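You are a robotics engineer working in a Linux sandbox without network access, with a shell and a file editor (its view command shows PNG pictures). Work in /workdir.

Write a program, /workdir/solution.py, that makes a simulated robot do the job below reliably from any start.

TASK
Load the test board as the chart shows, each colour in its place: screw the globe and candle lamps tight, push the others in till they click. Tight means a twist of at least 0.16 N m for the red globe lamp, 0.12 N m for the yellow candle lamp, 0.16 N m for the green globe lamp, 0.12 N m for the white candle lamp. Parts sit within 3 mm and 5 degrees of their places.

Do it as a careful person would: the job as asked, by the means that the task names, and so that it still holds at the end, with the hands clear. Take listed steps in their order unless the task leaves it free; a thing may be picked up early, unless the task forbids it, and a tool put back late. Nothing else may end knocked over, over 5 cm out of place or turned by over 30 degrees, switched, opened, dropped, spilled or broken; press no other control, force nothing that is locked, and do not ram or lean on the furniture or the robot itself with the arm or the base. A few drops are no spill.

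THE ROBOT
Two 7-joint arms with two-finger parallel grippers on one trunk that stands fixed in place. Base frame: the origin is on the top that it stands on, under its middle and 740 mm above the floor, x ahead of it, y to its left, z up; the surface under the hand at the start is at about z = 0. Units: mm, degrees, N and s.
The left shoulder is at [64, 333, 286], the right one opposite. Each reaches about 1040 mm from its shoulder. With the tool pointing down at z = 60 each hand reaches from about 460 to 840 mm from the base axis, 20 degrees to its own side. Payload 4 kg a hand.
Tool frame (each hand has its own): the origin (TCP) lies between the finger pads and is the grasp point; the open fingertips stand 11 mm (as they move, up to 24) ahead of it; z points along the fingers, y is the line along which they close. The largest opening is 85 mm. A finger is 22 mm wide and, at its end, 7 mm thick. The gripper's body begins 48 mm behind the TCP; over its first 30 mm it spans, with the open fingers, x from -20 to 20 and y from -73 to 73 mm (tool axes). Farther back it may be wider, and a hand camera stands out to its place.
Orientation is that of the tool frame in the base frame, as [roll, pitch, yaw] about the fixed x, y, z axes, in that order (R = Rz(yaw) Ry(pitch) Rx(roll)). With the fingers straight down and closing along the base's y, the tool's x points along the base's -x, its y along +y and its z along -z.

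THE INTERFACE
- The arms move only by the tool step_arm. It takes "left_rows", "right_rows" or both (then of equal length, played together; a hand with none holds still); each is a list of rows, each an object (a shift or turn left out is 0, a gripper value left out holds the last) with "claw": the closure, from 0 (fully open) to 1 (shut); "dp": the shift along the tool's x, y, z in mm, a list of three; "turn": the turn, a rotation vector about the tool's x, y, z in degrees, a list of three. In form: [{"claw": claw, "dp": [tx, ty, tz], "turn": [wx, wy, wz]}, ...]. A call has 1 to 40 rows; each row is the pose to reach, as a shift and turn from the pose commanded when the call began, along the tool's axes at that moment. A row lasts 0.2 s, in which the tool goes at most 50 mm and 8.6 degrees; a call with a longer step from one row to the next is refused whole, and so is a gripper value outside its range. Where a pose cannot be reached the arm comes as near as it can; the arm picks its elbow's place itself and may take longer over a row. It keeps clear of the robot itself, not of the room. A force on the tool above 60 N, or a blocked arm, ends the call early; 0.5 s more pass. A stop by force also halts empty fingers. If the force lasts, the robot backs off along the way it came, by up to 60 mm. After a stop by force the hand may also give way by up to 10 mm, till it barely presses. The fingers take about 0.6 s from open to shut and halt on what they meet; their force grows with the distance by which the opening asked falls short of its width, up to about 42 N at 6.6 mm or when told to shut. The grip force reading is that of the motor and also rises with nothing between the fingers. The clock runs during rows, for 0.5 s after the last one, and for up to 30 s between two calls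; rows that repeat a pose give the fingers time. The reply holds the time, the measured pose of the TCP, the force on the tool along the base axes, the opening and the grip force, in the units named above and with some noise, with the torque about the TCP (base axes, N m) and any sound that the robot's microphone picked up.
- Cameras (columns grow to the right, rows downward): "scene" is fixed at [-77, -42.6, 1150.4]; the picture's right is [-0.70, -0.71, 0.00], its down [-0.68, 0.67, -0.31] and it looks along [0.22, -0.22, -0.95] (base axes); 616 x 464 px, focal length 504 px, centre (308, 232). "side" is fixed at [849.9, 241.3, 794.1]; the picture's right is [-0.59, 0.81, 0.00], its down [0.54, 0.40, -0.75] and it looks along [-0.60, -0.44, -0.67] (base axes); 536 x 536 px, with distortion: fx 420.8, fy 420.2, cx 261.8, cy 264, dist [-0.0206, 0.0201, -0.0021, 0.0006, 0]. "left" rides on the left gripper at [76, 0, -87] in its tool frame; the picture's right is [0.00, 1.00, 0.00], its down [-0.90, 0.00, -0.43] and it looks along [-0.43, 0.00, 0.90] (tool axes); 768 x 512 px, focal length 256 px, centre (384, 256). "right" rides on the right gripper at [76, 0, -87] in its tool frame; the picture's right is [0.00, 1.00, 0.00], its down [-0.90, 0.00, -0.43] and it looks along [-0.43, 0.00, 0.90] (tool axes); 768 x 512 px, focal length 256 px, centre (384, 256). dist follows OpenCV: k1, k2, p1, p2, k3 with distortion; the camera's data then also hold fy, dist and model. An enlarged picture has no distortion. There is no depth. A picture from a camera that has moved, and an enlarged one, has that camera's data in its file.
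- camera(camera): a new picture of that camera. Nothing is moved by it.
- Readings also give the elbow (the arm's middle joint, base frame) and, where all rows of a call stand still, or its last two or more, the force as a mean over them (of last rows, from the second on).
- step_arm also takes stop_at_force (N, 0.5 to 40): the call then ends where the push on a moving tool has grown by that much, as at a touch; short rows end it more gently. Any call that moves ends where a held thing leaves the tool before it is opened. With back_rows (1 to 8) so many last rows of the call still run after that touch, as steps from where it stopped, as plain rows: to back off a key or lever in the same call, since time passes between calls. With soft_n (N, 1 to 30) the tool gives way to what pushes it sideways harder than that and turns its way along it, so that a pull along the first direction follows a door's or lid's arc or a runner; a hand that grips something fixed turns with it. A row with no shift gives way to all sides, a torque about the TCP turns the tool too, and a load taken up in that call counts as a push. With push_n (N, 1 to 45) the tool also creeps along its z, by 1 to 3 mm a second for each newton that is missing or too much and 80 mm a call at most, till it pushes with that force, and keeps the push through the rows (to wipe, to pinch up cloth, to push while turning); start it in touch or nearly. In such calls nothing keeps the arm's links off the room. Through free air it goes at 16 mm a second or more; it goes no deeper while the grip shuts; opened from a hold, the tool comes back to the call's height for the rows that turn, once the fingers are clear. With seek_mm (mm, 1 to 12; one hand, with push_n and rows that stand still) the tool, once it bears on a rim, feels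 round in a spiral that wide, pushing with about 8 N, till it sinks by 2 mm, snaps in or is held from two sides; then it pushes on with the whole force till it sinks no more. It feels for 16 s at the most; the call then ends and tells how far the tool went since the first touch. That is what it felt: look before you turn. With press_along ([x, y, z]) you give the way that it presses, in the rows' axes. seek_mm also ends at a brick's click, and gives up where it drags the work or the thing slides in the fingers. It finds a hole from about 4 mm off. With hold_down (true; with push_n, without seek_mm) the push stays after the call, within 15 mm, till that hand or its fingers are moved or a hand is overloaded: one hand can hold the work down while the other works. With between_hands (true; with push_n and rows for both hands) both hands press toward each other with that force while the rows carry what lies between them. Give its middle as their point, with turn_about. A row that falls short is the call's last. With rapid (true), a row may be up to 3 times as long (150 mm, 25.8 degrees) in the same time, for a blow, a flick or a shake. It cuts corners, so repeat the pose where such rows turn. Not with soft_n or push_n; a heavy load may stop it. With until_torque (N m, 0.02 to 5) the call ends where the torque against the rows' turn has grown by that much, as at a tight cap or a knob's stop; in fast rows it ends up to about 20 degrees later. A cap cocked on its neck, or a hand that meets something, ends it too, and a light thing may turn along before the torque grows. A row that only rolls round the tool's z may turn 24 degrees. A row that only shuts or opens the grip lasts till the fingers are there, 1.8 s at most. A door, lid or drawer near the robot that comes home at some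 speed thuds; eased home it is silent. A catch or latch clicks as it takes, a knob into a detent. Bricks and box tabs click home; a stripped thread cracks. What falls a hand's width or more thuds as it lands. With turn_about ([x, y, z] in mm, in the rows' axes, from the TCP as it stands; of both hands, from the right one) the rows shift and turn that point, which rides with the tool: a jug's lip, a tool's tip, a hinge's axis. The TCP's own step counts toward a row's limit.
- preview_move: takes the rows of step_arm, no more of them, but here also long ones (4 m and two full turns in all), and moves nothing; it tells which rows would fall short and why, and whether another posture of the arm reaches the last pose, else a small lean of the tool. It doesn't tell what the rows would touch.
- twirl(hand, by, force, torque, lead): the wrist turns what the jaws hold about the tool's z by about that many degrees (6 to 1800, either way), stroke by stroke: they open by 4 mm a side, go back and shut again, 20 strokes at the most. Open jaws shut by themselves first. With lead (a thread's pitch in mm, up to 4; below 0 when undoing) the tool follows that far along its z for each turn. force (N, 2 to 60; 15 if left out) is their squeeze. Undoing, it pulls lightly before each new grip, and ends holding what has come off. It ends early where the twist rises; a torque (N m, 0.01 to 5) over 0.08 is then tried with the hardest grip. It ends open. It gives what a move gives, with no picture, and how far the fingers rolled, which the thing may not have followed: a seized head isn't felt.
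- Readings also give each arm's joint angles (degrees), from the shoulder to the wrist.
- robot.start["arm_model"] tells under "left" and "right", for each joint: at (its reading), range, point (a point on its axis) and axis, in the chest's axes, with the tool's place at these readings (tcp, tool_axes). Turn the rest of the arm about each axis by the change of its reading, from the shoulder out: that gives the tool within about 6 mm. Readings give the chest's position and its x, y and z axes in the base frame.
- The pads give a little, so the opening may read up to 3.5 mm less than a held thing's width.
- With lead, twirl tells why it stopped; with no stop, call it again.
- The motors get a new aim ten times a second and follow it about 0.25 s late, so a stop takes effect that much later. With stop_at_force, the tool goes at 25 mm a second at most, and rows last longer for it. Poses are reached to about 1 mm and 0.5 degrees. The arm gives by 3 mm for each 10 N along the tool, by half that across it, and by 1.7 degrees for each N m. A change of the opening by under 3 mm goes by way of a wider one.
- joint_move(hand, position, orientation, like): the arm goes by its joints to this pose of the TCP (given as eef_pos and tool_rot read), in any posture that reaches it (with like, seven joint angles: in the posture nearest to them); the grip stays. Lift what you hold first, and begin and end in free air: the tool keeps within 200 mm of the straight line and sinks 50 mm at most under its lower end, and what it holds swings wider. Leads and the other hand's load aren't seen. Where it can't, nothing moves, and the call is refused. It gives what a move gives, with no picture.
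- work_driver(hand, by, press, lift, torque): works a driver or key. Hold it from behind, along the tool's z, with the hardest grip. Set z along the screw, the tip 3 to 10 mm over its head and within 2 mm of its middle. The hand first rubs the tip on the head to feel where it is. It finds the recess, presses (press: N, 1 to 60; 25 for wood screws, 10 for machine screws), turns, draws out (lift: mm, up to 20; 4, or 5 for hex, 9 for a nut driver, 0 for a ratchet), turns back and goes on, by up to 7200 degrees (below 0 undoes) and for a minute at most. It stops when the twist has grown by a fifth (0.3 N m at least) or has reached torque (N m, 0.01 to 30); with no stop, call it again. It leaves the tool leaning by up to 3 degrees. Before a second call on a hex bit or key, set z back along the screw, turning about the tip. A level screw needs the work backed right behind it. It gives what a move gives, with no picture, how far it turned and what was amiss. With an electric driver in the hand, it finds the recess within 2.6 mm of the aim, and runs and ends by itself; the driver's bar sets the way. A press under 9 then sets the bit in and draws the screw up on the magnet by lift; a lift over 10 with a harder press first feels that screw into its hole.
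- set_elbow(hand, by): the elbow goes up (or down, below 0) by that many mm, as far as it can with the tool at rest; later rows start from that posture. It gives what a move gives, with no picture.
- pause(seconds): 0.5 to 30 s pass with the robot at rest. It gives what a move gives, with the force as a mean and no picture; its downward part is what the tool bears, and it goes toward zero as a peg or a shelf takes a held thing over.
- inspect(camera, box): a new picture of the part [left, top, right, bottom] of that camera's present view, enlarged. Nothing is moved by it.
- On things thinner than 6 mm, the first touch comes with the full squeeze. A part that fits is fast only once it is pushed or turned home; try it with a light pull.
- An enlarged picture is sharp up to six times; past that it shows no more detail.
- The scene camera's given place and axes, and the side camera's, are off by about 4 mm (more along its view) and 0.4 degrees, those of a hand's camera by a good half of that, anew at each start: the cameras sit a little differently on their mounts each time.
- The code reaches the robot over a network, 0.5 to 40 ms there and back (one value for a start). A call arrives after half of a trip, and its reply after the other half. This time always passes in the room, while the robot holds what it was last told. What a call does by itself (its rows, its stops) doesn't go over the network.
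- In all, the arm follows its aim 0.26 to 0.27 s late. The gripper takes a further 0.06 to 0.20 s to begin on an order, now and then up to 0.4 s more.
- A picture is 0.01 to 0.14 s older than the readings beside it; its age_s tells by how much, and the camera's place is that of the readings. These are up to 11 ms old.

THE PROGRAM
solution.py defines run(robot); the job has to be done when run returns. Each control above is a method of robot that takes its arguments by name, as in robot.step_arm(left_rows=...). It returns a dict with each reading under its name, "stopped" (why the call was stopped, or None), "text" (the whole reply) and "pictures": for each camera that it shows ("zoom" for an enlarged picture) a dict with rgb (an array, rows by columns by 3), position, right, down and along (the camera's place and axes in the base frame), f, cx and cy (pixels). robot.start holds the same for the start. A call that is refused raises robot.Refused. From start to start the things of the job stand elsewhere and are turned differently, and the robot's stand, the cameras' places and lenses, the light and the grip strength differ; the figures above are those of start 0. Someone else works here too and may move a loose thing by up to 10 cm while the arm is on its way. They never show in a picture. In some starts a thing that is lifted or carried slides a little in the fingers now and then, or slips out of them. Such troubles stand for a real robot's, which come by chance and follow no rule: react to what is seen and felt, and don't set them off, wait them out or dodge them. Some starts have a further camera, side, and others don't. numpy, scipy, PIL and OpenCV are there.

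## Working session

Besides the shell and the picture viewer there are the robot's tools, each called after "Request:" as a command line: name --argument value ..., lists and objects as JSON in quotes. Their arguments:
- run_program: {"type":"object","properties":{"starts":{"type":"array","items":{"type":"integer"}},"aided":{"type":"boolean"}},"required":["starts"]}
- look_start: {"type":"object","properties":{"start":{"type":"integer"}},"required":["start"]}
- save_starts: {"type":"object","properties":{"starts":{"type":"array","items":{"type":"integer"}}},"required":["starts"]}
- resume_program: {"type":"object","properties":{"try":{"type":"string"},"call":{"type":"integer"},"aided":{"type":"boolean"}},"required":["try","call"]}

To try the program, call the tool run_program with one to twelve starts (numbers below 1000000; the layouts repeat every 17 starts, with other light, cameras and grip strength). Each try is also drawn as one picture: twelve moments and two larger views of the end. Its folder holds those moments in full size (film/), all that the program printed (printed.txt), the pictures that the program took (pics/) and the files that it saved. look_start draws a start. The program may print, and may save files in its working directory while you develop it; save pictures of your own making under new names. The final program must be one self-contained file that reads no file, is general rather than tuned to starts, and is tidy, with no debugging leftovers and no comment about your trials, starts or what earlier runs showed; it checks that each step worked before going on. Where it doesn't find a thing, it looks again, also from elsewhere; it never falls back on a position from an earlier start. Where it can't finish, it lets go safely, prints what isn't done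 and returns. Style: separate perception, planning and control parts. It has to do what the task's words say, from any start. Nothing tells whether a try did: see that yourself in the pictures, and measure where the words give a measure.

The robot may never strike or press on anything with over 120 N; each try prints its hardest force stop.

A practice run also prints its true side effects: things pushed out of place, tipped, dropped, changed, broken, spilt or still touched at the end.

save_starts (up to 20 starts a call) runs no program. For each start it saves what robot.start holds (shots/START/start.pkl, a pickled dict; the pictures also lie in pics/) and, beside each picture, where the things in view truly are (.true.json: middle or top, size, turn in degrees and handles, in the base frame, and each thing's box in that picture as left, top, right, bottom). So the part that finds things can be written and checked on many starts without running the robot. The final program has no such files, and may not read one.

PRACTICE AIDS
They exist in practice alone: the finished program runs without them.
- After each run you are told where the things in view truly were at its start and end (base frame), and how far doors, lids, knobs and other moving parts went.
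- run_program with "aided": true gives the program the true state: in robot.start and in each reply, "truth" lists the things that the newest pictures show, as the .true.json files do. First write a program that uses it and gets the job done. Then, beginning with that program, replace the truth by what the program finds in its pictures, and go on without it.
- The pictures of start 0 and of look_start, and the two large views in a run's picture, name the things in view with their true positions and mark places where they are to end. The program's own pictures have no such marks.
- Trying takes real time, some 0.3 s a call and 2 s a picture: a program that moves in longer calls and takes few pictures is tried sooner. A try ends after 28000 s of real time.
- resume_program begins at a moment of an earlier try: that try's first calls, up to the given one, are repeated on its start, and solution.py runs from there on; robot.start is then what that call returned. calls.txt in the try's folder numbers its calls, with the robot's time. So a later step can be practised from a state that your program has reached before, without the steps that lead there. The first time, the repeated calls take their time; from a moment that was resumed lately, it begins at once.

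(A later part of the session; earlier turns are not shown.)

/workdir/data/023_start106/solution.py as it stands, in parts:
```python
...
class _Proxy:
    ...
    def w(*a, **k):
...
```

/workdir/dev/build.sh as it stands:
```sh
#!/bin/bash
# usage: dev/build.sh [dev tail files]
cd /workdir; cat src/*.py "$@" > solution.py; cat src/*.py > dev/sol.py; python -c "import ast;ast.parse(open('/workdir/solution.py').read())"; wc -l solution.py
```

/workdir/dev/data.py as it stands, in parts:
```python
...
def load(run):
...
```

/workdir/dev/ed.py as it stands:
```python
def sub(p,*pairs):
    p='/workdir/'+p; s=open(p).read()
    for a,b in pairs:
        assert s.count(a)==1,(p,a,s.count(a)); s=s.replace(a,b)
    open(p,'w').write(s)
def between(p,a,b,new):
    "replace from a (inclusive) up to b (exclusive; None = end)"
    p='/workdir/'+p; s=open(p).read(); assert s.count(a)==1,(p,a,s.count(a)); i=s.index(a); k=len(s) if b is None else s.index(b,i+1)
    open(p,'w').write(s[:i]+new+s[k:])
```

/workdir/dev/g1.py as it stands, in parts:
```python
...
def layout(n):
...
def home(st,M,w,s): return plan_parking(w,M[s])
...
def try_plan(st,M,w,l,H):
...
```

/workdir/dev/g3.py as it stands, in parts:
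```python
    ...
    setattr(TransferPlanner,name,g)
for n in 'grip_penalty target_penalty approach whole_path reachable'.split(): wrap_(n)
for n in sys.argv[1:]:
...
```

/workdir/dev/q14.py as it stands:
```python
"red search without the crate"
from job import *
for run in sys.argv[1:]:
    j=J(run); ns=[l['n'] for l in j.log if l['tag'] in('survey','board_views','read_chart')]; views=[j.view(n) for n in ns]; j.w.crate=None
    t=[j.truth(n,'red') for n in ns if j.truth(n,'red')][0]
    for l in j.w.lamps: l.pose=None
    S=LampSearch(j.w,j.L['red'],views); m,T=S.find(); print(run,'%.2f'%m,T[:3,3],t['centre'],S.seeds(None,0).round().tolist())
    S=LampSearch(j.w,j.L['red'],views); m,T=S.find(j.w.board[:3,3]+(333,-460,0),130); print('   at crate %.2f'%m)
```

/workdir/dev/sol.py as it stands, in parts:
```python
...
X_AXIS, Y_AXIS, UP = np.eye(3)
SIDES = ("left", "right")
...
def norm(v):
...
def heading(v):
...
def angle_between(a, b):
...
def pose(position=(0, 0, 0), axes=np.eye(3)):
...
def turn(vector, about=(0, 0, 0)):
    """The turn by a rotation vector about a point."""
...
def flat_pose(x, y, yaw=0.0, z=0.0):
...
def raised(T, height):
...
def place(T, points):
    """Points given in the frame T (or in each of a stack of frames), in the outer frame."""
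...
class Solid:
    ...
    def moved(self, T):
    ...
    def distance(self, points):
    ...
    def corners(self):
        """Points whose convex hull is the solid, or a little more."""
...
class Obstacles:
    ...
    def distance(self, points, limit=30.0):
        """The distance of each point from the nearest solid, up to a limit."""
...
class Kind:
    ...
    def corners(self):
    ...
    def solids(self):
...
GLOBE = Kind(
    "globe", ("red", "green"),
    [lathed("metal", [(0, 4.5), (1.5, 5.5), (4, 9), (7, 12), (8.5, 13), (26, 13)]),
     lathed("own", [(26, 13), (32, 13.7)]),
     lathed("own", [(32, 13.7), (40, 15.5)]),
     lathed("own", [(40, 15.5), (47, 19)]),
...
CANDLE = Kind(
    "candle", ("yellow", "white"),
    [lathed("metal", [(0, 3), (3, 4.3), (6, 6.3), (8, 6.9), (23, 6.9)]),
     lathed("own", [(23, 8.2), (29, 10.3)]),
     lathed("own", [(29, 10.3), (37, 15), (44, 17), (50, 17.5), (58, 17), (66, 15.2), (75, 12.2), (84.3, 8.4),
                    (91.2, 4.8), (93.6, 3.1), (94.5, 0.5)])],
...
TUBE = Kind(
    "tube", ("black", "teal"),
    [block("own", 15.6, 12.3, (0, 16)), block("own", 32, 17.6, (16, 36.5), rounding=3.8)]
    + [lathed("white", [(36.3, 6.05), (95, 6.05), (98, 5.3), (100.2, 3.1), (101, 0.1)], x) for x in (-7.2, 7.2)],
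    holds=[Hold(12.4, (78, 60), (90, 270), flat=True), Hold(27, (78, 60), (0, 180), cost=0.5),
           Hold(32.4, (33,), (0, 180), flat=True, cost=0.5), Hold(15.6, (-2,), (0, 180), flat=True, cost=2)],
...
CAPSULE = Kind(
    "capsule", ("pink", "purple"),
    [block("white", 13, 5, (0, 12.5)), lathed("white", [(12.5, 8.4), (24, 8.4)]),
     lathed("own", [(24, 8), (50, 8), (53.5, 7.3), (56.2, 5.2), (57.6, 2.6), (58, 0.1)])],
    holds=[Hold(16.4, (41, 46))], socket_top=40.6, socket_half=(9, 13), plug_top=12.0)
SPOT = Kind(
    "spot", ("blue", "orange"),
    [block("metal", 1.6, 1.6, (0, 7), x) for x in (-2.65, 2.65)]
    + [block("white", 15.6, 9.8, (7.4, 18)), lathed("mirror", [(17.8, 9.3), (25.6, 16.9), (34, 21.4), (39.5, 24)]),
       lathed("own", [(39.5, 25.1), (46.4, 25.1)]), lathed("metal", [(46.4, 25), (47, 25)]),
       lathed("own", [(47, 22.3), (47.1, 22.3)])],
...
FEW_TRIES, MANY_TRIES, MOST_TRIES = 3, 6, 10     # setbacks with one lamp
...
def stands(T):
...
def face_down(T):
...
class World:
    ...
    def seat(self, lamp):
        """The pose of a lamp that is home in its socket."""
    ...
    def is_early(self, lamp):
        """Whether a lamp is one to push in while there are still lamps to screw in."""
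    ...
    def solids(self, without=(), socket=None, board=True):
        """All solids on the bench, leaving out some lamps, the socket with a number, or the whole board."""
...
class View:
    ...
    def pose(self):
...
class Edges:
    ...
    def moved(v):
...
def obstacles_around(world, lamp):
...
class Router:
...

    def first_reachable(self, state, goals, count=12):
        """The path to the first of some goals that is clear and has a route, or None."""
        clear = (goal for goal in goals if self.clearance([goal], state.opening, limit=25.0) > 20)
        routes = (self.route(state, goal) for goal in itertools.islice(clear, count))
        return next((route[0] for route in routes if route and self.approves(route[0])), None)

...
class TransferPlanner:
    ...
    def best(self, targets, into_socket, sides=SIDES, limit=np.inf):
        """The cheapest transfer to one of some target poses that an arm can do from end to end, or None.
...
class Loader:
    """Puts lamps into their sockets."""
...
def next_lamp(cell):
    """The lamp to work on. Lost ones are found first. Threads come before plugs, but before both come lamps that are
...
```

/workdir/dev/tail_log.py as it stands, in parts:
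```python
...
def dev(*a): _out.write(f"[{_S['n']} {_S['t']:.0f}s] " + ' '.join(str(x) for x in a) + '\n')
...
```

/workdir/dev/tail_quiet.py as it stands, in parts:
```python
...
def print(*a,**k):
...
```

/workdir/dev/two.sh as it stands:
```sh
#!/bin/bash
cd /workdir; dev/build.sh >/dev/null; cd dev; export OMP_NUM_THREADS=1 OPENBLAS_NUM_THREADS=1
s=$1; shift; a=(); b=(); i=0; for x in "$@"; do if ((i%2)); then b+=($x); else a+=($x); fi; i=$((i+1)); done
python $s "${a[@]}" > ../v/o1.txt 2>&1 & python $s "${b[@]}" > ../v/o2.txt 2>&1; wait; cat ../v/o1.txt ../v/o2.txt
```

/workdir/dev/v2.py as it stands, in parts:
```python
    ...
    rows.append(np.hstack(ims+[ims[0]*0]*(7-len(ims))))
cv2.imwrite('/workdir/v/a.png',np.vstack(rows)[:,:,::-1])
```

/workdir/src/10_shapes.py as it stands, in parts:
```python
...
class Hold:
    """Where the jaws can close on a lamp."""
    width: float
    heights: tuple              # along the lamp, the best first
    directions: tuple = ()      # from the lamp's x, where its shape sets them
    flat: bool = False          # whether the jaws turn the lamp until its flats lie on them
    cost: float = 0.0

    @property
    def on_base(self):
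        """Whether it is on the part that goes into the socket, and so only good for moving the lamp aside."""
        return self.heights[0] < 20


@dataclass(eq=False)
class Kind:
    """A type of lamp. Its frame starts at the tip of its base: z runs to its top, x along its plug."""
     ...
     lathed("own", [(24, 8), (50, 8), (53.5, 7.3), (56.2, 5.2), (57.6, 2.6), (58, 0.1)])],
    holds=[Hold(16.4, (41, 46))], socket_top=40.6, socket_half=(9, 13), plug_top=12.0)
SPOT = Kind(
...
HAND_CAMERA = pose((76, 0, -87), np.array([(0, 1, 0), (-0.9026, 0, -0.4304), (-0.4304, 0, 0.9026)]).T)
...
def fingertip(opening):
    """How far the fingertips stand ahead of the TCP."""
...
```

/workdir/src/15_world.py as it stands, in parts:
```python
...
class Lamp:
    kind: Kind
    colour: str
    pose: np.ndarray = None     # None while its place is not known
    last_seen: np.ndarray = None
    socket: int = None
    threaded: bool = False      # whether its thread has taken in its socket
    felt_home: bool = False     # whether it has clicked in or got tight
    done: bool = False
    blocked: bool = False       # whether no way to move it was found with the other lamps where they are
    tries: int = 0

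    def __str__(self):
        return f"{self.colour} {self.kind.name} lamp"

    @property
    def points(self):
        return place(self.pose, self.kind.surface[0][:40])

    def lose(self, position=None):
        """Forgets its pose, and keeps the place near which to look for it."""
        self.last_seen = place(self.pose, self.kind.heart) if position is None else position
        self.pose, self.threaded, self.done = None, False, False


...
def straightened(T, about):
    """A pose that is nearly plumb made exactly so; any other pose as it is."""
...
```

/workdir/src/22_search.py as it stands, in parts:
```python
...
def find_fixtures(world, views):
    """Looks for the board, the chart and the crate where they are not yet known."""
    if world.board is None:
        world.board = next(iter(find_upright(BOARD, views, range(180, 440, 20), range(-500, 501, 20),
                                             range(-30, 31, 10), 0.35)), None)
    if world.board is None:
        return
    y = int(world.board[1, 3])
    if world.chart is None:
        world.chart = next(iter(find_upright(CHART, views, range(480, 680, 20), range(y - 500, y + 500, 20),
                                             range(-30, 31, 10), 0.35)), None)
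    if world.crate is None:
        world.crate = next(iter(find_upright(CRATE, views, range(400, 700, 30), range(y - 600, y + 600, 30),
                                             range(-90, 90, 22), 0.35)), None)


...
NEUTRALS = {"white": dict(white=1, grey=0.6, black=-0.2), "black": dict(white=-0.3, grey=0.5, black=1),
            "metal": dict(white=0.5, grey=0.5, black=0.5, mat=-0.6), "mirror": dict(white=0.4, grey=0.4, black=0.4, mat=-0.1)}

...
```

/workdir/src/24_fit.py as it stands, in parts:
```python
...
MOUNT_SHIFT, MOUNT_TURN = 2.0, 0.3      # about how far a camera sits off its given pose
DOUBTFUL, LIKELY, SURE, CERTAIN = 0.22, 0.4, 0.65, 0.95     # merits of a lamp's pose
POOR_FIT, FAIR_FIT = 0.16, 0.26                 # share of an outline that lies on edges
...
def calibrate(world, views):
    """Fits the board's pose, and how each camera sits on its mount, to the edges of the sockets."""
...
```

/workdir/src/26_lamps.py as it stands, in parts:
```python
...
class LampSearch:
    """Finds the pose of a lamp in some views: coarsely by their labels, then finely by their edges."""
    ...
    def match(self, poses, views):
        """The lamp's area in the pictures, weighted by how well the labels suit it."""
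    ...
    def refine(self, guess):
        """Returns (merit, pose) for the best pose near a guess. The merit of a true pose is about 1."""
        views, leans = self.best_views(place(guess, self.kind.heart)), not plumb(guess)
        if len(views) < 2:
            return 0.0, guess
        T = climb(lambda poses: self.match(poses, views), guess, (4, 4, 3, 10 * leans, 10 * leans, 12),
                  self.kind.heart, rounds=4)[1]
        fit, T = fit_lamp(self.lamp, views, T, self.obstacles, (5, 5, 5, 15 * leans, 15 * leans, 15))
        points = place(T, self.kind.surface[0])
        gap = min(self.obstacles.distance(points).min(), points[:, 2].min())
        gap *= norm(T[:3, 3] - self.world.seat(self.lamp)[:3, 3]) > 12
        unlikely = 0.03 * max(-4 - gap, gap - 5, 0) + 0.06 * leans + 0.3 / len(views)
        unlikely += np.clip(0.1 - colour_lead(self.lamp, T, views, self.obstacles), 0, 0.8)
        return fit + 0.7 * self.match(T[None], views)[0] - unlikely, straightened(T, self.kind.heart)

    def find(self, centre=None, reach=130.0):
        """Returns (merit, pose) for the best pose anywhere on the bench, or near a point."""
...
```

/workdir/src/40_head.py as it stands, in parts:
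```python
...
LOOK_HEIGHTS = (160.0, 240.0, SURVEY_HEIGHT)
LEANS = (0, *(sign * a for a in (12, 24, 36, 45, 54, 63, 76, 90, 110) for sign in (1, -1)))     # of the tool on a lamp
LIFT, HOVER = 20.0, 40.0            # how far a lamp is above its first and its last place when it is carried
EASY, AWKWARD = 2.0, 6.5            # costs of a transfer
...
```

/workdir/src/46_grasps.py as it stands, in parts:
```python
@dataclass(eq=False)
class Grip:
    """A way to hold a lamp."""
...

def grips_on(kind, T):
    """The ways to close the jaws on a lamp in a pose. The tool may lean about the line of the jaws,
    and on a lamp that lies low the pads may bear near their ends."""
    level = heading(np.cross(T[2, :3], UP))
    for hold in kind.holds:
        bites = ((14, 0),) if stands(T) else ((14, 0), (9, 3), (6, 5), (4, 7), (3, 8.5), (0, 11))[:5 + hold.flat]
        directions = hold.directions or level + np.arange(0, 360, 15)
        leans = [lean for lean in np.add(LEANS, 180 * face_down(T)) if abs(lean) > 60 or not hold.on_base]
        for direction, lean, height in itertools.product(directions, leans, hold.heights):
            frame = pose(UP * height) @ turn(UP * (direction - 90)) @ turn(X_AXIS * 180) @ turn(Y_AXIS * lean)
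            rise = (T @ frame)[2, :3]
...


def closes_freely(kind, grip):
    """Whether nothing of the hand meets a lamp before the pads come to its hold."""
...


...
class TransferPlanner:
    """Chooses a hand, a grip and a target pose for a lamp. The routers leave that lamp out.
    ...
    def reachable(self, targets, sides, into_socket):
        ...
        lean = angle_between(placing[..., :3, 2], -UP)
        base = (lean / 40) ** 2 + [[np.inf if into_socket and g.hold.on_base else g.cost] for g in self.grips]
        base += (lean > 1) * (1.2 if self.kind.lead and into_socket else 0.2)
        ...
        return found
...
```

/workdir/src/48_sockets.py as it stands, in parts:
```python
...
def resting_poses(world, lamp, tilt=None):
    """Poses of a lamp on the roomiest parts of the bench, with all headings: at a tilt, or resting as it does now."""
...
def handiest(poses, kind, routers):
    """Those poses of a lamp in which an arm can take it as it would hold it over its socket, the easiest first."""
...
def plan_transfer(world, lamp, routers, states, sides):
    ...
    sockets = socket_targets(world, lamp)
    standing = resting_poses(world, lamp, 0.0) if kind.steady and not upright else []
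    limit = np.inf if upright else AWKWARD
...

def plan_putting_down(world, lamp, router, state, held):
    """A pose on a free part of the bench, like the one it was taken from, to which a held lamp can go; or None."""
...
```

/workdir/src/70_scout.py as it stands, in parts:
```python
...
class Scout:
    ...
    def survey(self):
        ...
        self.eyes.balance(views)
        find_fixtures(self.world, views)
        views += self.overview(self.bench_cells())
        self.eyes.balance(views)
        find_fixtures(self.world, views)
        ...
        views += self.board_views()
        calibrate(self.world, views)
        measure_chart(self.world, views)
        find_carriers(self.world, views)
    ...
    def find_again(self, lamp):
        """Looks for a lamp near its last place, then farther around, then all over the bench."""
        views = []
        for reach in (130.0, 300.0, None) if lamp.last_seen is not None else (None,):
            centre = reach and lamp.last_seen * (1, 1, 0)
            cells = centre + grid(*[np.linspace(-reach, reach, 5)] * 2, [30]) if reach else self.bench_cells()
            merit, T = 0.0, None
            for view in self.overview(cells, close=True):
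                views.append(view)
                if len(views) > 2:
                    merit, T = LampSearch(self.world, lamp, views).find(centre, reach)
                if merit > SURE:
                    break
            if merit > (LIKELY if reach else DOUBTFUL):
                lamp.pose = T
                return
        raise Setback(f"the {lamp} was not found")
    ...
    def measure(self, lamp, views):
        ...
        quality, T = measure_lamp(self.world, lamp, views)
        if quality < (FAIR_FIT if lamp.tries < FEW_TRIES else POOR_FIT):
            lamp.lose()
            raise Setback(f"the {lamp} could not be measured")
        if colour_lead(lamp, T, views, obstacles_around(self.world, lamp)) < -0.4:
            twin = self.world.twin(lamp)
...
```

```bash
cd /workdir/dev; python - <<'E'
from ed import *
sub('src/22_search.py',("range(-90, 90, 22), 0.35)","range(-90, 90, 22), 0.2)"),
('"mirror": dict(white=0.4, grey=0.4, black=0.4, mat=-0.1)','"mirror": dict(white=0.5, grey=0.5, black=0.4, mat=0)'))
sub('src/26_lamps.py',('''        return fit + 0.7 * self.match(T[None], views)[0] - unlikely, straightened(T, self.kind.heart)
''','''        ends = [np.zeros(3), UP * self.kind.length]
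        unlikely += 0.1 * sum(norm(place(T, ends) - place(wrong, ends)).max() < 20 for wrong in self.lamp.ruled_out[-2:])
        return fit + min(0.7 * self.match(T[None], views)[0], 1.5 * fit) - unlikely, straightened(T, self.kind.heart)
'''))
sub('src/15_world.py',('''    socket: int = None
    threaded''','''    ruled_out: list = field(default_factory=list)      # poses in which a close look did not show it
    socket: int = None
    threaded'''))
sub('src/70_scout.py',('''        views = []
        for reach in (130.0,''','''        views, best = [], (0.0, None)
        for reach in (130.0,'''),
('''            merit, T = 0.0, None
''',''),
('''                    merit, T = LampSearch(self.world, lamp, views).find(centre, reach)
                if merit > SURE:
                    break
            if merit > (LIKELY if reach else DOUBTFUL):
                lamp.pose = T
''','''                    best = max(best, LampSearch(self.world, lamp, views).find(centre, reach), key=first)
                if best[0] > SURE:
                    break
            if best[0] > (LIKELY if reach else POSSIBLE):
                lamp.pose = best[1]
'''),
('''POOR_FIT):
            lamp.lose()
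''','''POOR_FIT):
            lamp.ruled_out += [lamp.pose] * bool(quality < POOR_FIT)
            lamp.lose()
'''),
('''        calibrate(self.world, views)
''','''        find_fixtures(self.world, views)
        calibrate(self.world, views)
'''))
sub('src/24_fit.py',("DOUBTFUL, LIKELY, SURE, CERTAIN = 0.22, 0.4, 0.65, 0.95 ","POSSIBLE, DOUBTFUL, LIKELY, SURE, CERTAIN = 0.14, 0.22, 0.4, 0.65, 0.95 "))
E
cd ..; dev/two.sh q14.py 023_start108 023_start111 023_start106 023_start113 | cut -c1-70; dev/two.sh q10.py 023_start108 023_start111 023_start106 023_start113;  dev/two.sh q11.py 023_start108:blue:115:160 023_start111:orange:145:165 023_start106:orange:162:183 023_start108:blue:69:89 023_start106:orange:220:231 023_start113:blue:85:94; grep -v '^\[[0-9]* [0-9]*s\]     ' runs/023_start111/dev.txt | sed -n '/^\[154 /,/^\[245 /p' | cut -c1-200
```

```text
023_start108 0.92 [ 387.8 -204.1    1.5] [388.0, -204.0, 44.0] [[375.0
   at crate 0.26
023_start106 0.88 [ 402.2 -296.2    1.3] [402.0, -296.0, 44.0] [[396.0
   at crate 0.28
023_start111 0.73 [ 348.7 -393.6   37.2] [337.0, -347.0, 36.0] [[333.0
   at crate 0.10
023_start113 0.77 [ 404.3 -154.    -0.3] [404.0, -153.0, 44.0] [[396.0
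   at crate 0.02
023_start108 16s 
023_start106 13s teal m0.47 e0.6 t0+0 | white m1.03 e0.5 t96-0
023_start111 16s red m0.73 e8.7 t58+25 BAD
023_start113 17s blue m0.57 e0.7 t0+0 | orange m0.59 e2.6 t0+0 | teal m0.90 e1.0 t93-2
023_start108:blue:115:160 180 0.29=f0.40 m0.20 c-0.05 e1 | 0.25=f0.35 m0.21 c-0.08 e1 | 0.35=f0.34 m0.23 c-0.00 e1 | 0.38=f0.33 m0.23 c0.04 e1 | 0.38=f0.33 m0.23 c0.04 e1 | 0.38=f0.33 m0.23 c0.04 e1
023_start106:orange:162:183 180 0.50=f0.45 m0.23 c0.61 e1 | 0.58=f0.48 m0.24 c0.70 e0
023_start106:orange:220:231 57 0.45=f0.47 m0.19 c1.32 e19
023_start111:orange:145:165 180 0.52=f0.45 m0.25 c0.44 e1 | 0.63=f0.48 m0.31 c0.70 e0
023_start108:blue:69:89 64 0.43=f0.43 m0.22 c1.25 e22 | 0.48=f0.41 m0.28 c1.18 e22
023_start113:blue:85:94 57 0.55=f0.54 m0.25 c1.30 e20
[154 246s]    find orange 0.48 tip [326.3 343.7  48.4] tilt 180.0 yaw 166.1 ERR(0) [ 0.3 -0.3  0.8] tilt 180 dyaw 1.1 cpu 1.7
[154 246s] >> examine:orange
[164 255s]    find orange 0.64 tip [325.5 343.9  46.6] tilt 180.0 yaw 164.3 ERR(0) [-0.5 -0.1 -1. ] tilt 180 dyaw -0.7 cpu 2.3
[164 255s]    measure_lamp orange 3 q 0.57 tip [325.5 343.9  46.6] tilt 180.0 yaw 164.3 ERR(0) [-0.5 -0.1 -1. ] tilt 180 dyaw -0.7 cpu 0.1
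[164 255s]    find_plug orange 60.8 tip [325.5 343.9  46.6] tilt 180.0 yaw 164.6 ERR(0) [-0.5 -0.1 -1. ] tilt 180 dyaw -0.4 cpu 0.4
[167 262s]    find_plug orange 87.0 tip [325.5 343.9  46.6] tilt 180.0 yaw 164.5 ERR(0) [-0.5 -0.1 -1. ] tilt 180 dyaw -0.5 cpu 0.7
[167 262s]    plan_transfer right [ 171.1 -686.7   25.1] lean 117 w 15.6 open 37.6 at [ -0.  -15.4  -4.9] cost 4.9 cpu 1.5
[170 267s]    plan_transfer right [ 171.1 -686.7   25.1] lean 117 w 15.6 open 37.6 at [ -0.  -15.4  -4.9] cost 4.9 cpu 1.1
[170 267s] >> pick:orange
[174 281s]    measure_lamp orange 5 q 0.52 tip [325.4 343.9  46.7] tilt 180.0 yaw 164.5 ERR(0) [-0.6 -0.1 -0.8] tilt 180 dyaw -0.5 cpu 0.2
[177 284s]    measure_lamp orange 6 q 0.51 tip [325.4 343.9  46.7] tilt 180.0 yaw 164.5 ERR(0) [-0.6 -0.1 -0.8] tilt 180 dyaw -0.5 cpu 0.2
[183 290s]    measure_held orange q 0.48 d [ 0.1 -0.2  0.3] [-0.1 -0.6 -0.2] tip [325.8 344.   67. ] tilt 179.4 yaw 164.8 ERR(0) [-0.3 -0.3 -0.5] tilt 180 dyaw -0.2 cpu 0.3
[183 290s] >> set_down
[183 290s] >> carry
[187 299s]    measure_held orange q 0.40 d [-0.3 -0.1 -0.4] [-0.   0.8 -0.1] tip [ 171.2 -686.4   64.9] tilt 90.9 yaw 30.1 ERR(0) [0.4 0.9 0.6] tilt 91 dyaw 0.1 cpu 0.3
[194 310s] >> examine:orange
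[198 312s]    presence orange -0.01 tip [ 171.1 -686.7   25.1] tilt 90.0 yaw 30.0 ERR(0) [-4.6  7.7 12.1] tilt 57 dyaw -1.0 cpu 0.0
[201 317s]    presence orange -0.03 tip [ 171.1 -686.7   25.1] tilt 90.0 yaw 30.0 ERR(0) [-4.6  7.7 12.1] tilt 57 dyaw -1.0 cpu 0.0
[204 319s]    find orange 0.53 tip [ 174.  -691.2    0.7] tilt 57.0 yaw -151.0 ERR(0) [ 0.  -0.2  0.5] tilt 57 dyaw -2.0 cpu 2.4
[204 319s]    measure_lamp orange 3 q 0.53 tip [ 174.  -691.2    0.7] tilt 56.9 yaw -151.0 ERR(0) [-0.  -0.1  0.5] tilt 57 dyaw -2.0 cpu 0.1
[204 319s]    find_plug orange 15.1 tip [ 174.  -691.2    0.7] tilt 56.9 yaw -151.1 ERR(0) [-0.  -0.1  0.5] tilt 57 dyaw -2.1 cpu 0.4
[208 331s]    find_plug orange 22.1 tip [ 174.  -691.2    0.7] tilt 56.9 yaw -149.4 ERR(0) [-0.  -0.1  0.5] tilt 57 dyaw -0.4 cpu 0.5
[210 334s]    plan_transfer right socket lean 45 w 48.3 open 70.3 at [ 2.8 10.4 50. ] cost 2.7 cpu 0.1
[210 334s] >> pick:orange
[214 341s]    measure_lamp orange 5 q 0.52 tip [ 173.8 -690.7    0.2] tilt 57.0 yaw -149.2 ERR(0) [-0.2  0.3 -0. ] tilt 57 dyaw -0.2 cpu 0.2
[216 345s]    measure_lamp orange 6 q 0.53 tip [ 173.8 -690.8    0.2] tilt 57.2 yaw -149.2 ERR(0) [-0.2  0.2 -0. ] tilt 57 dyaw -0.2 cpu 0.2
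[222 351s]    measure_held orange q 0.63 d [ 0.4 -0.1  0.3] [ 0.   0.1 -0.1] tip [ 169.4 -692.4   20.2] tilt 57.2 yaw -149.3 ERR(0) [ 0.3  0.7 -0. ] tilt 57 dyaw -0.3 cpu 0.3
[222 351s] >> carry
[224 355s] >> plug_in
[225 355s]    measure_held orange q 0.75 d [-0.2 -0.  -0.2] [ 0.  -0.4 -0. ] tip [ 248.2 -239.7   66.8] tilt 0.6 yaw -89.9 ERR(0) [-0.6  0.3  0.4] tilt 1 dyaw 0.1 cpu 0.5
[229 361s]    enter 0.2 off [-0.3  0.2] cpu 0.5
[231 364s] >> confirm:orange
[233 365s]    stands_there orange True tip [ 249.  -240.1   28. ] tilt 0.0 yaw -90.0 ERR(0) [-0.  -0.1 -0.5] tilt 0 dyaw 0.0 cpu 0.1
[235 368s] >> examine:blue
[242 377s]    measure_lamp blue 2 q 0.57 tip [ 215.8 -360.3    0.3] tilt 0.0 yaw -96.4 ERR(0) [-0.2 -0.3 -0.1] tilt 0 dyaw -0.4 cpu 0.1
[242 377s]    find_plug blue 14.1 tip [ 215.8 -360.3    0.3] tilt 0.0 yaw -96.8 ERR(0) [-0.2 -0.3 -0.1] tilt 0 dyaw -0.8 cpu 0.3
[245 382s]    find_plug blue 17.0 tip [ 215.8 -360.3    0.3] tilt 0.0 yaw -97.7 ERR(0) [-0.2 -0.3 -0.1] tilt 0 dyaw -1.7 cpu 0.4
```

```bash
cd /workdir/dev; cat > g4.py <<'E'
"Monte Carlo of co-worker moves: plans only. args layout:seed"
from g1 import *
import copy
def rest(l,rng,xy):
    k=l.kind; tilt,roll={GLOBE:[(78,0)],CANDLE:[(96,0)],TUBE:[(93,90),(93,90),(93,270),(92,0)],CAPSULE:[(90,rng.uniform(0,180))],SPOT:[(57,90),(64,0),(180,0)]}[k][rng.integers({TUBE:4,SPOT:3}.get(k,1))]
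    T=turn(UP*rng.uniform(0,360))@turn(Y_AXIS*tilt)@turn(UP*roll)@pose(-UP*k.length/2); T=raised(T,-place(T,k.corners)[:,2].min())
    return pose((*xy,0))@T
def finish(st,M,w,H,C,target,log):
    while not target.done and (l:=next_lamp(C)):
        if target.tries>=MOST_TRIES or (l is not target and not target.blocked and target.tries<MANY_TRIES): l=target
        if l.tries>=MOST_TRIES: break
        tr=try_plan(st,M,w,l,H); log.append(l.colour[:3]+':'+(f'{tr.side[0]}{tr.grip.lean:.0f}' if tr else 'X'))
        if not tr: l.tries+=4; l.blocked=True; continue
        C.active=tr.side
        for k in w.lamps: k.blocked=False
        if tr.into_socket: l.pose=w.seat(l); l.done=True
        else:
            l.tries+=1; T=tr.target; log[-1]+='>'
            if l.kind is SPOT and abs(T[2,2])<.1:
                T=turn(np.cross(T[:3,2],UP)*33,place(T,l.kind.heart))@T; T=raised(T,-place(T,l.kind.corners)[:,2].min())
            l.pose=T
if __name__=='__main__':
  for a in sys.argv[1:]:
    n,seed=a.split(':'); st,M,w=layout(n); H={s:home(st,M,w,s) for s in SIDES}; rng=np.random.default_rng(int(n)+100*int(seed)); t=time.time(); o=[]
    class C: world=w; models=M; active=None
    for l in w.lamps:
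        if l.pose is None: l.done=True
    while l:=next_lamp(C):
        save=[(k.pose,k.done,k.tries,k.blocked) for k in w.lamps]; ob=obstacles_around(w,l); c=place(l.pose,l.kind.heart)[:2]
        for _ in range(300):
            b=rng.uniform(0,6.3); T=rest(l,rng,c+rng.uniform(40,120)*np.array([np.cos(b),np.sin(b)]))
            if ob.distance(place(T,l.kind.skin)).min()>1: break
        l.pose=T; log=[]; state=[(k.pose,k.done) for k in w.lamps]; finish(st,M,w,H,C,l,log)
        if not l.done: pickle.dump((n,l.colour,state),open(f'/workdir/v/fail_{n}_{seed}_{l.colour}.pkl','wb'))
        if not l.done or 'X' in ''.join(log): o.append(('ok ' if l.done else 'FAIL ')+f'{l.colour}{place(T,l.kind.heart)[:2]}t{angle_between(T[:3,2],UP):.0f} '+' '.join(log[:6]))
        for k,s in zip(w.lamps,save): k.pose,k.done,k.tries,k.blocked=s
        l.pose=w.seat(l); l.done=True
    print(a,f'by{w.board[1,3]:.0f} {time.time()-t:.0f}s',' || '.join(o),flush=True)
E
cd ..; ls runs/009_start*/ | head -20; (dev/two.sh g4.py $(for n in $(seq 0 16); do echo $n:0; done) > v/mc0.txt 2>&1 &) ; sleep 560; cat v/o1.txt v/o2.txt
```

```text
runs/009_start1/:
calls.txt
dev.txt
film.png
log.pkl
lying.pkl
printed.txt
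solution.py
w.pkl

runs/009_start11/:
calls.txt
dev.txt
film.png
log.pkl
lying.pkl
printed.txt
solution.py
w.pkl

0:0 by-250 17s 
2:0 by-50 49s 
4:0 by-150 12s 
6:0 by-250 50s FAIL purple[ 177. -176.]t90 pur:X pur:X pur:X
8:0 by250 94s FAIL pink[ 365. -282.]t90 pin:X pin:X pin:X
10:0 by50 74s FAIL pink[ 509. -387.]t90 pin:X tea:r0 pin:X pin:X
12:0 by150 23s FAIL teal[88. 36.]t92 tea:X blu:r12 tea:X pin:r0 bla:l12 tea:X
14:0 by150 58s FAIL purple[524. 401.]t90 pur:X tea:r0 pur:X pur:X
16:0 by0 56s FAIL pink[ 48. -99.]t90 pin:X bla:r24 pin:X tea:l0 pin:X
1:0 by-150 35s FAIL white[  92. -434.]t96 whi:X yel:l0 whi:X red:r0 gre:r0 blu:r12 || FAIL purple[192. -52.]t90 pur:X tea:l0 pur:X pur:X
3:0 by200 11s ok green[202. 455.]t78 gre:X yel:l12 gre:l63> gre:l36 || FAIL pink[  96. -253.]t90 pin:X ora:l36 pin:X pur:r24 bla:r12 blu:r12 || FAIL purple[130. 461.]t90 pur:X bla:r12 pur:X blu:r12 tea:r0 pur:X
5:0 by200 37s FAIL pink[296. -82.]t90 pin:X pin:X pin:X
7:0 by50 71s FAIL pink[ 191. -171.]t90 pin:X pur:l0 pin:X bla:r0 tea:r0 pin:X
9:0 by-150 13s FAIL purple[232. 197.]t90 pur:X ora:l12 pur:X bla:l0 pur:X
11:0 by100 2s FAIL pink[396. 248.]t90 pin:X pin:X pin:X
13:0 by-50 35s ok pink[ 192. -413.]t90 pin:X pur:l0 pin:X bla:l0 pin:l110> pin:l36 || ok purple[465. 323.]t90 pur:X bla:l0 pur:l54
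15:0 by50 25s FAIL white[ 502. -423.]t96 whi:X yel:l0 whi:X pur:l24 bla:l12 blu:r12 || FAIL orange[131. 311.]t64 ora:X tea:l0 ora:X ora:X
```

```bash
cd /workdir/dev; cat > g5.py <<'E'
"draw and diagnose the failures of g4"
from g4 import *
import collections
C=collections.Counter()
def wrap_(name):
    f=getattr(TransferPlanner,name)
    def g(s,*a):
        r=f(s,*a); ok=r is not None and not (isinstance(r,float) and r==np.inf)
        if s.start is L.pose: C[name[:6],int(ok)]+=1 if name!='reachable' else len(r)
        return r
    setattr(TransferPlanner,name,g)
for n in 'grip_penalty target_penalty approach whole_path reachable'.split(): wrap_(n)
ims=[]
for f in sorted(glob.glob('/workdir/v/fail_*.pkl')):
    n,c,state=pickle.load(open(f,'rb')); st,M,w=layout(n); H={s:home(st,M,w,s) for s in SIDES}
    for k,(p,d) in zip(w.lamps,state): k.pose,k.done=p,d
    L=[k for k in w.lamps if k.colour==c][0]; C.clear(); t=time.time(); tr=try_plan(st,M,w,L,H); h=place(L.pose,L.kind.heart)
    print(f[16:-4],h[:2],'gap %.0f'%obstacles_around(w,L).distance(place(L.pose,L.kind.skin),60).min(),tr and (tr.side,round(tr.grip.lean),tr.grip.hold.width,tr.into_socket),' '.join(f'{a}{b}={v}' for (a,b),v in C.items()),'%.0fs'%(time.time()-t),flush=True)
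    im=np.full((300,300,3),255,np.uint8)
    for so in sorted(w.solids()+w.columns,key=lambda s:s.corners()[:,2].max())+[s.moved(L.pose) for s in L.kind.solids]:
        P=so.corners(); own=any(so.half==s.half for s in L.kind.solids) and norm(P.mean(0)-h)<70; z=P[:,2].max(); g=int(max(230-2*z,40))
        hull=cv2.convexHull((150-(P[:,[1,0]]-h[[1,0]])).astype(np.int32)); cv2.fillConvexPoly(im,hull,(0,0,255) if own else (g,g,g)); cv2.polylines(im,[hull],True,(90,90,90),1)
    cv2.putText(im,f[16:-4]+(' ok' if tr else ''),(3,14),0,.5,(255,0,0),1); im[-1]=0; im[:,-1]=0; ims.append(im)
ims+=[ims[0]*0]*(-len(ims)%5)
cv2.imwrite('/workdir/v/a.png',np.vstack([np.hstack(ims[i:i+5]) for i in range(0,len(ims),5)]))
E
OMP_NUM_THREADS=1 python g5.py
```

```text
10_0_pink [ 509. -387.] gap 18 None reacha1=12352 grip_p0=440 0s
11_0_pink [396. 248.] gap 14 None reacha1=7248 grip_p0=314 0s
12_0_teal [88. 36.] gap 10 None reacha1=23207 grip_p0=168 0s
14_0_purple [524. 401.] gap 60 None reacha1=10058 grip_p0=388 grip_p1=52 target0=32 target1=438 approa1=14 whole_1=32 whole_0=4 18s
15_0_orange [131. 311.] gap 8 None reacha1=7035 grip_p0=378 0s
15_0_white [ 502. -423.] gap 15 None reacha1=23657 grip_p0=450 0s
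16_0_pink [ 48. -99.] gap 38 None reacha1=5465 grip_p0=312 grip_p1=31 target0=49 target1=188 approa0=17 approa1=2 whole_1=8 16s
1_0_purple [192. -52.] gap 6 None reacha1=6762 grip_p0=296 0s
1_0_white [  92. -434.] gap 44 None reacha1=5908 grip_p0=140 grip_p1=3 target1=113 approa0=3 target0=15 1s
3_0_pink [  96. -253.] gap 22 None reacha1=6612 grip_p0=200 0s
3_0_purple [130. 461.] gap 60 None reacha1=4761 grip_p0=307 0s
5_0_pink [296. -82.] gap 35 None reacha1=14115 grip_p0=356 grip_p1=51 target0=48 target1=619 approa1=3 whole_1=40 12s
6_0_purple [ 177. -176.] gap 10 None reacha1=17785 grip_p0=414 grip_p1=23 target0=47 target1=236 approa1=7 whole_1=16 whole_0=11 14s
7_0_pink [ 191. -171.] gap 22 None reacha1=14266 grip_p0=391 grip_p1=48 target0=118 target1=456 approa0=8 approa1=14 whole_0=8 whole_1=34 22s
8_0_pink [ 365. -282.] gap 60 None reacha1=18797 grip_p0=363 grip_p1=51 target0=104 target1=713 approa0=8 approa1=18 whole_1=38 whole_0=16 27s
9_0_purple [232. 197.] gap 2 None reacha1=17890 grip_p0=400 0s
```

View /workdir/v/a.png

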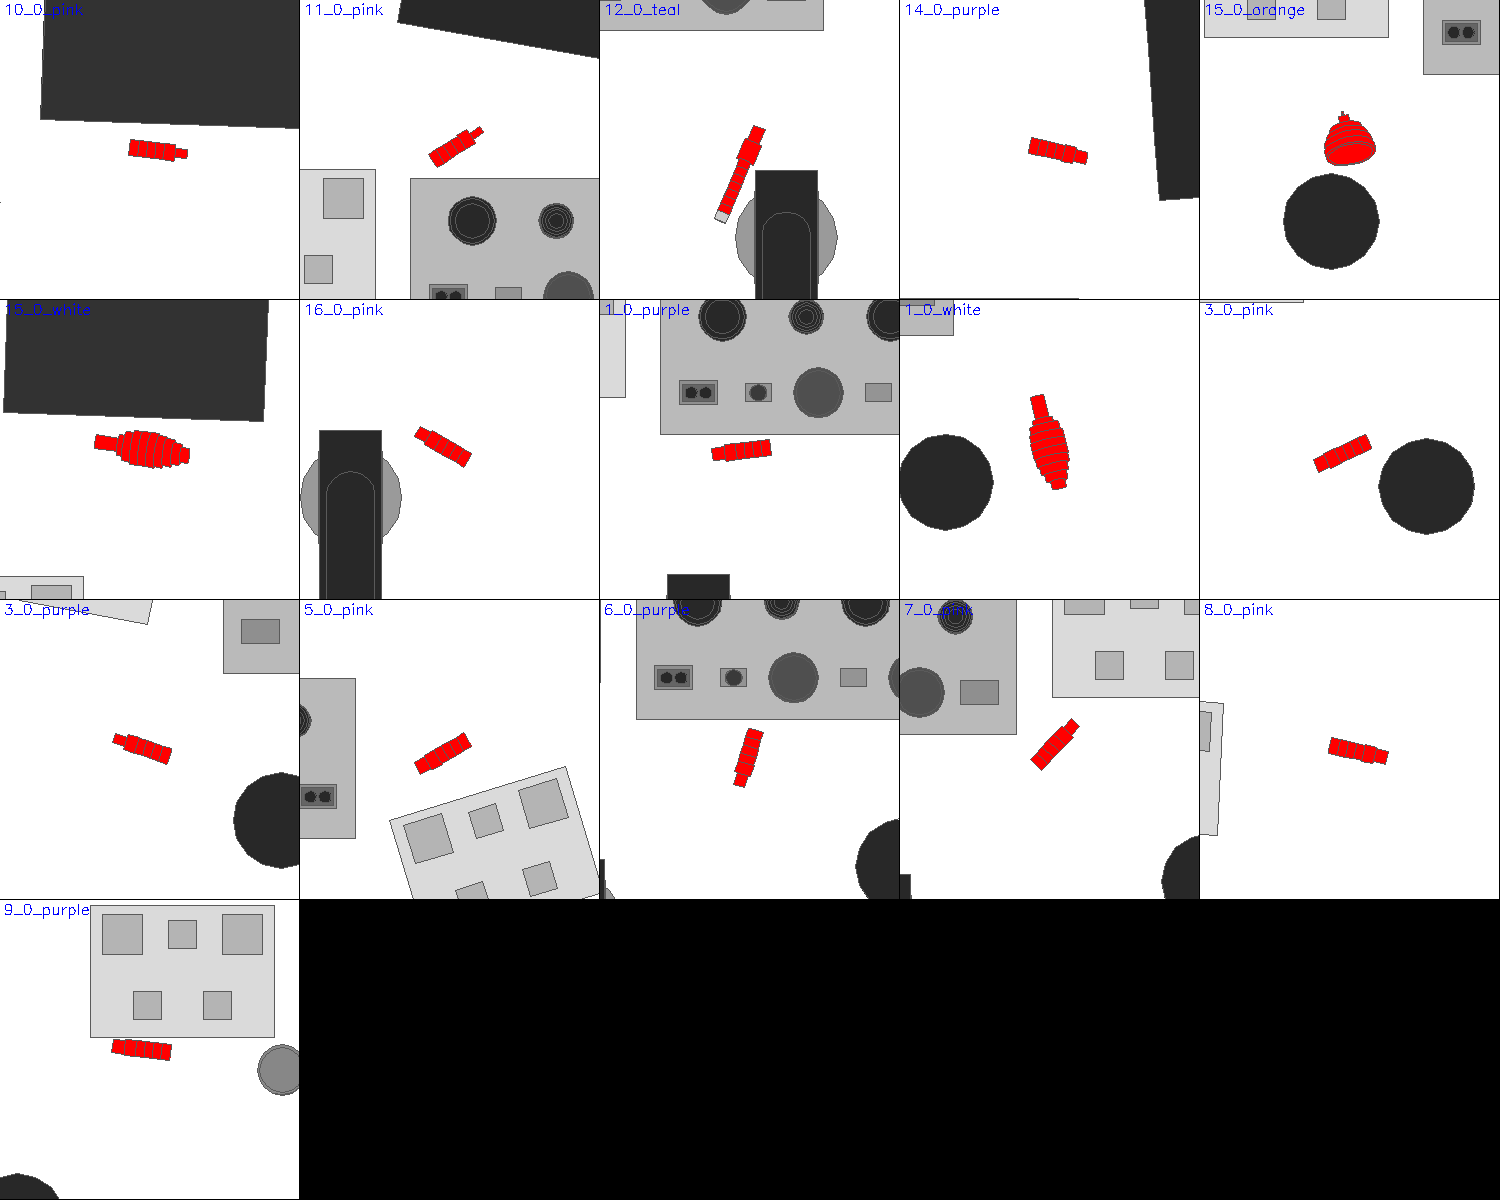

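```bash
cd /workdir/dev; python - <<'E'
from ed import *
between('src/10_shapes.py',"    cost: float = 0.0\n\n    @property\n    def on_base","@dataclass(eq=False)\nclass Kind",'''    cost: float = 0.0
    lengthwise: bool = False    # whether the jaws close on its two ends

    @property
    def covers_base(self):
        """Whether a finger is on the part that goes into the socket: that is only good for moving the lamp aside."""
        return self.lengthwise or self.heights[0] < 20


''')
sub('src/10_shapes.py',("holds=[Hold(16.4, (41, 46))], socket_top=40.6","holds=[Hold(16.4, (41, 46)), Hold(58, (29,), cost=2, lengthwise=True)],\n    socket_top=40.6"))
sub('src/40_head.py',("76, 90, 110) for sign in (1, -1)))     # of the tool on a lamp","76, 90, 110, 124, 138) for sign in (1, -1)))"),("LEANS = (0,","# How the tool may lean from a lamp's top toward its base:\nLEANS = (0,"))
between('src/46_grasps.py',"def grips_on","def closes_freely",'''def frames_on(hold, T):
    """Yields (tool frame, rank of its height) for the ways to set the jaws on a hold of a lamp in a pose."""
    directions = hold.directions or heading(np.cross(T[2, :3], UP)) + np.arange(0, 360, 15)
    leans = [lean for lean in np.add(LEANS, 180 * face_down(T)) if abs(lean) > 60 or not hold.covers_base]
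    tilts = [turn(X_AXIS * 180) @ turn(Y_AXIS * lean) for lean in leans]
    tilts = [turn(X_AXIS * 90), turn(X_AXIS * -90)] if hold.lengthwise else tilts
    for direction, tilt, (rank, height) in itertools.product(directions, tilts, enumerate(hold.heights)):
        yield flat_pose(0, 0, direction - 90, height) @ tilt, rank


def grips_on(kind, T):
    """The ways to close the jaws on a lamp in a pose. The tool may lean about the line of the jaws,
    and on a lamp that lies low the pads may bear near their ends."""
    for hold in kind.holds:
        bites = ((14, 0),) if stands(T) else ((14, 0), (9, 3), (6, 5), (4, 7), (3, 8.5), (0, 11))[:5 + hold.flat]
        steepest = 0.75 if hold.directions else 0.55 if hold.width > 30 else 0.3     # slope of the line of the jaws
        for frame, rank in frames_on(hold, T):
            rise = (T @ frame)[2, :3]
            if abs(rise[1]) > steepest or rise[2] > -0.4:
                continue
            cost = hold.cost + 0.2 * rank + 4 * abs(rise[1]) + 2 * (1 + rise[2])
            sight = angle_between(place(frame, HAND_CAMERA[:3, 3]) - kind.heart, UP)     # 0 shows only the lamp's top
            cost += 0.6 * (kind is SPOT and sight < 45) + 0.08 * max(26 - sight, 0)
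            for i, (depth, aside) in enumerate(bites):
                shift = (np.sign(rise[0]) * aside * (abs(rise[0]) > 0.1), 0, depth - fingertip(hold.width))
                yield Grip(frame @ pose(shift), hold, cost + 0.15 * i ** 2 * (0.5 if hold.flat else 1))


''')
sub('src/46_grasps.py',("g.hold.on_base","g.hold.covers_base"))
between('src/48_sockets.py',"    standing = resting_poses(world, lamp, 0.0) if","def plan_putting_down",'''    standing = [] if upright or kind.lead else resting_poses(world, lamp, 0.0)
    limit = np.inf if upright else AWKWARD

    def by_way_of_bench(goals, into_socket):
        for T in handiest(resting_poses(world, lamp), kind, routers)[:40] if len(goals) else ():
            transfer = planner.best(T[None], False, sides)
            if transfer and TransferPlanner(kind, T, routers, states).best(goals, into_socket, limit=limit):
                return transfer
        return None

    def stood_up():
        return planner.best(standing, False, sides, limit) or by_way_of_bench(standing, False)

    direct = None
    if upright or not world.is_early(lamp):
        direct = planner.best(sockets, True, sides[:1], EASY) or planner.best(sockets, True, sides, limit)
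    return (direct or (kind.steady and stood_up()) or by_way_of_bench(sockets, True)
            or planner.best(sockets, True, sides) or stood_up())


''')
sub('dev/g4.py',("            l.pose=T\nif","""            if l.kind is CAPSULE and T[2,2]>.99:
                T=T@turn(X_AXIS*90)@turn(UP*np.random.uniform(-20,20)); T=raised(T,-place(T,l.kind.corners)[:,2].min()); log[-1]+='^'
            l.pose=T
if"""))
E
cd ..; dev/build.sh > /dev/null; cd dev; OMP_NUM_THREADS=1 python g5.py; grep -hE "find (pink|purple) .*tilt (8|9)[0-9]\.[0-9] yaw" ../runs/*/dev.txt | wc -l
```

```text
10_0_pink [ 509. -387.] gap 18 ('right', 90, 58, False) reacha1=46263 grip_p0=583 grip_p1=5 target1=38 approa1=3 whole_1=15 approa0=1 target0=4 whole_0=2 6s
11_0_pink [396. 248.] gap 14 ('left', 138, 16.4, False) reacha1=1447 grip_p0=484 grip_p1=2 target1=4 approa1=1 whole_1=2 1s
12_0_teal [88. 36.] gap 10 None reacha1=60073 grip_p0=216 1s
14_0_purple [524. 401.] gap 60 ('left', 36, 16.4, False) reacha1=43854 grip_p0=546 grip_p1=69 target0=141 target1=716 approa1=21 whole_1=41 whole_0=6 23s
15_0_orange [131. 311.] gap 8 None reacha1=29115 grip_p0=396 1s
15_0_white [ 502. -423.] gap 15 ('right', 90, 34.5, False) reacha1=14537 grip_p0=504 grip_p1=4 target0=3 target1=1 approa1=1 whole_1=1 1s
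16_0_pink [ 48. -99.] gap 38 ('left', 90, 58, False) reacha1=35592 grip_p0=505 grip_p1=44 target0=461 target1=482 approa0=19 approa1=13 whole_0=32 whole_1=18 46s
1_0_purple [192. -52.] gap 6 None reacha1=47011 grip_p0=486 1s
1_0_white [  92. -434.] gap 44 ('right', 138, 13.8, False) reacha1=4201 grip_p0=55 grip_p1=4 target1=14 approa1=1 whole_1=1 8s
3_0_pink [  96. -253.] gap 22 None reacha1=38939 grip_p0=400 1s
3_0_purple [130. 461.] gap 60 ('left', 124, 16.4, False) reacha1=1295 grip_p0=169 grip_p1=6 target1=24 approa1=1 whole_1=4 1s
5_0_pink [296. -82.] gap 35 ('right', 45, 16.4, False) reacha1=51869 grip_p0=425 grip_p1=61 target0=154 target1=881 approa1=6 whole_1=41 approa0=1 13s
6_0_purple [ 177. -176.] gap 10 ('left', 90, 16.4, False) reacha1=64636 grip_p0=579 grip_p1=35 target0=226 target1=274 approa1=16 whole_1=23 whole_0=23 47s
7_0_pink [ 191. -171.] gap 22 ('left', 54, 16.4, False) reacha1=58894 grip_p0=530 grip_p1=71 target0=369 target1=814 approa1=14 whole_1=41 whole_0=3 approa0=4 24s
8_0_pink [ 365. -282.] gap 60 ('left', 36, 16.4, False) reacha1=66620 grip_p0=438 grip_p1=73 target0=163 target1=1073 approa0=10 approa1=20 whole_1=40 whole_0=16 30s
9_0_purple [232. 197.] gap 2 ('right', 90, 58, False) reacha1=64287 grip_p0=519 grip_p1=16 target1=202 approa1=15 whole_1=39 target0=69 whole_0=12 approa0=2 14s
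3
```

```bash
cd /workdir; cp -r src bak/src_1320; cat > dev/tail_topple.py <<'E'

_pt = plan_transfer; _stage = {}; _rng = np.random.default_rng()
def plan_transfer(world, lamp, routers, states, sides):
    st = _stage.setdefault(lamp.colour, dict(go=stands(lamp.pose) and _rng.random() < {CAPSULE: 1, SPOT: 0.6}.get(lamp.kind, 0.35), ts=None, was=lamp.pose))
    if not st['go']: return _pt(world, lamp, routers, states, sides)
    if st['ts'] is None:
        ob, ts = obstacles_around(world, lamp), []
        for _ in range(400):
            b = _rng.uniform(0, 6.3); xy = lamp.pose[:2, 3] + _rng.uniform(50, 100) * np.array([np.cos(b), np.sin(b)])
            if ob.distance(np.array([[*xy, 10.], [*xy, 40.]]), 60).min() > 45: break
        for _ in range(12):
            T = turn(UP * _rng.uniform(0, 360)) @ turn(Y_AXIS * 22) @ turn(UP * _rng.uniform(0, 360)); ts.append(pose((*xy, 0)) @ raised(T, -place(T, lamp.kind.corners)[:, 2].min()))
        st['ts'] = np.array(ts)
    r = TransferPlanner(lamp.kind, lamp.pose, routers, states).best(st['ts'], False, sides)
    if r is None: st['go'] = False; return _pt(world, lamp, routers, states, sides)
    return r
_sd = Loader.set_down
def _s(self, target):
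    lamp = self.load.lamp; _sd(self, target); st = _stage[lamp.colour]
    if st['go']:
        st['go'] = False; lamp.tries = 0; lamp.pose = st['was']; dev('TOPPLED', lamp.colour, target[:3, 3])
Loader.set_down = _s
_nl = next_lamp; _last = []
E
dev/build.sh dev/tail_log.py dev/tail_topple.py
```

```text
2678 solution.py
```

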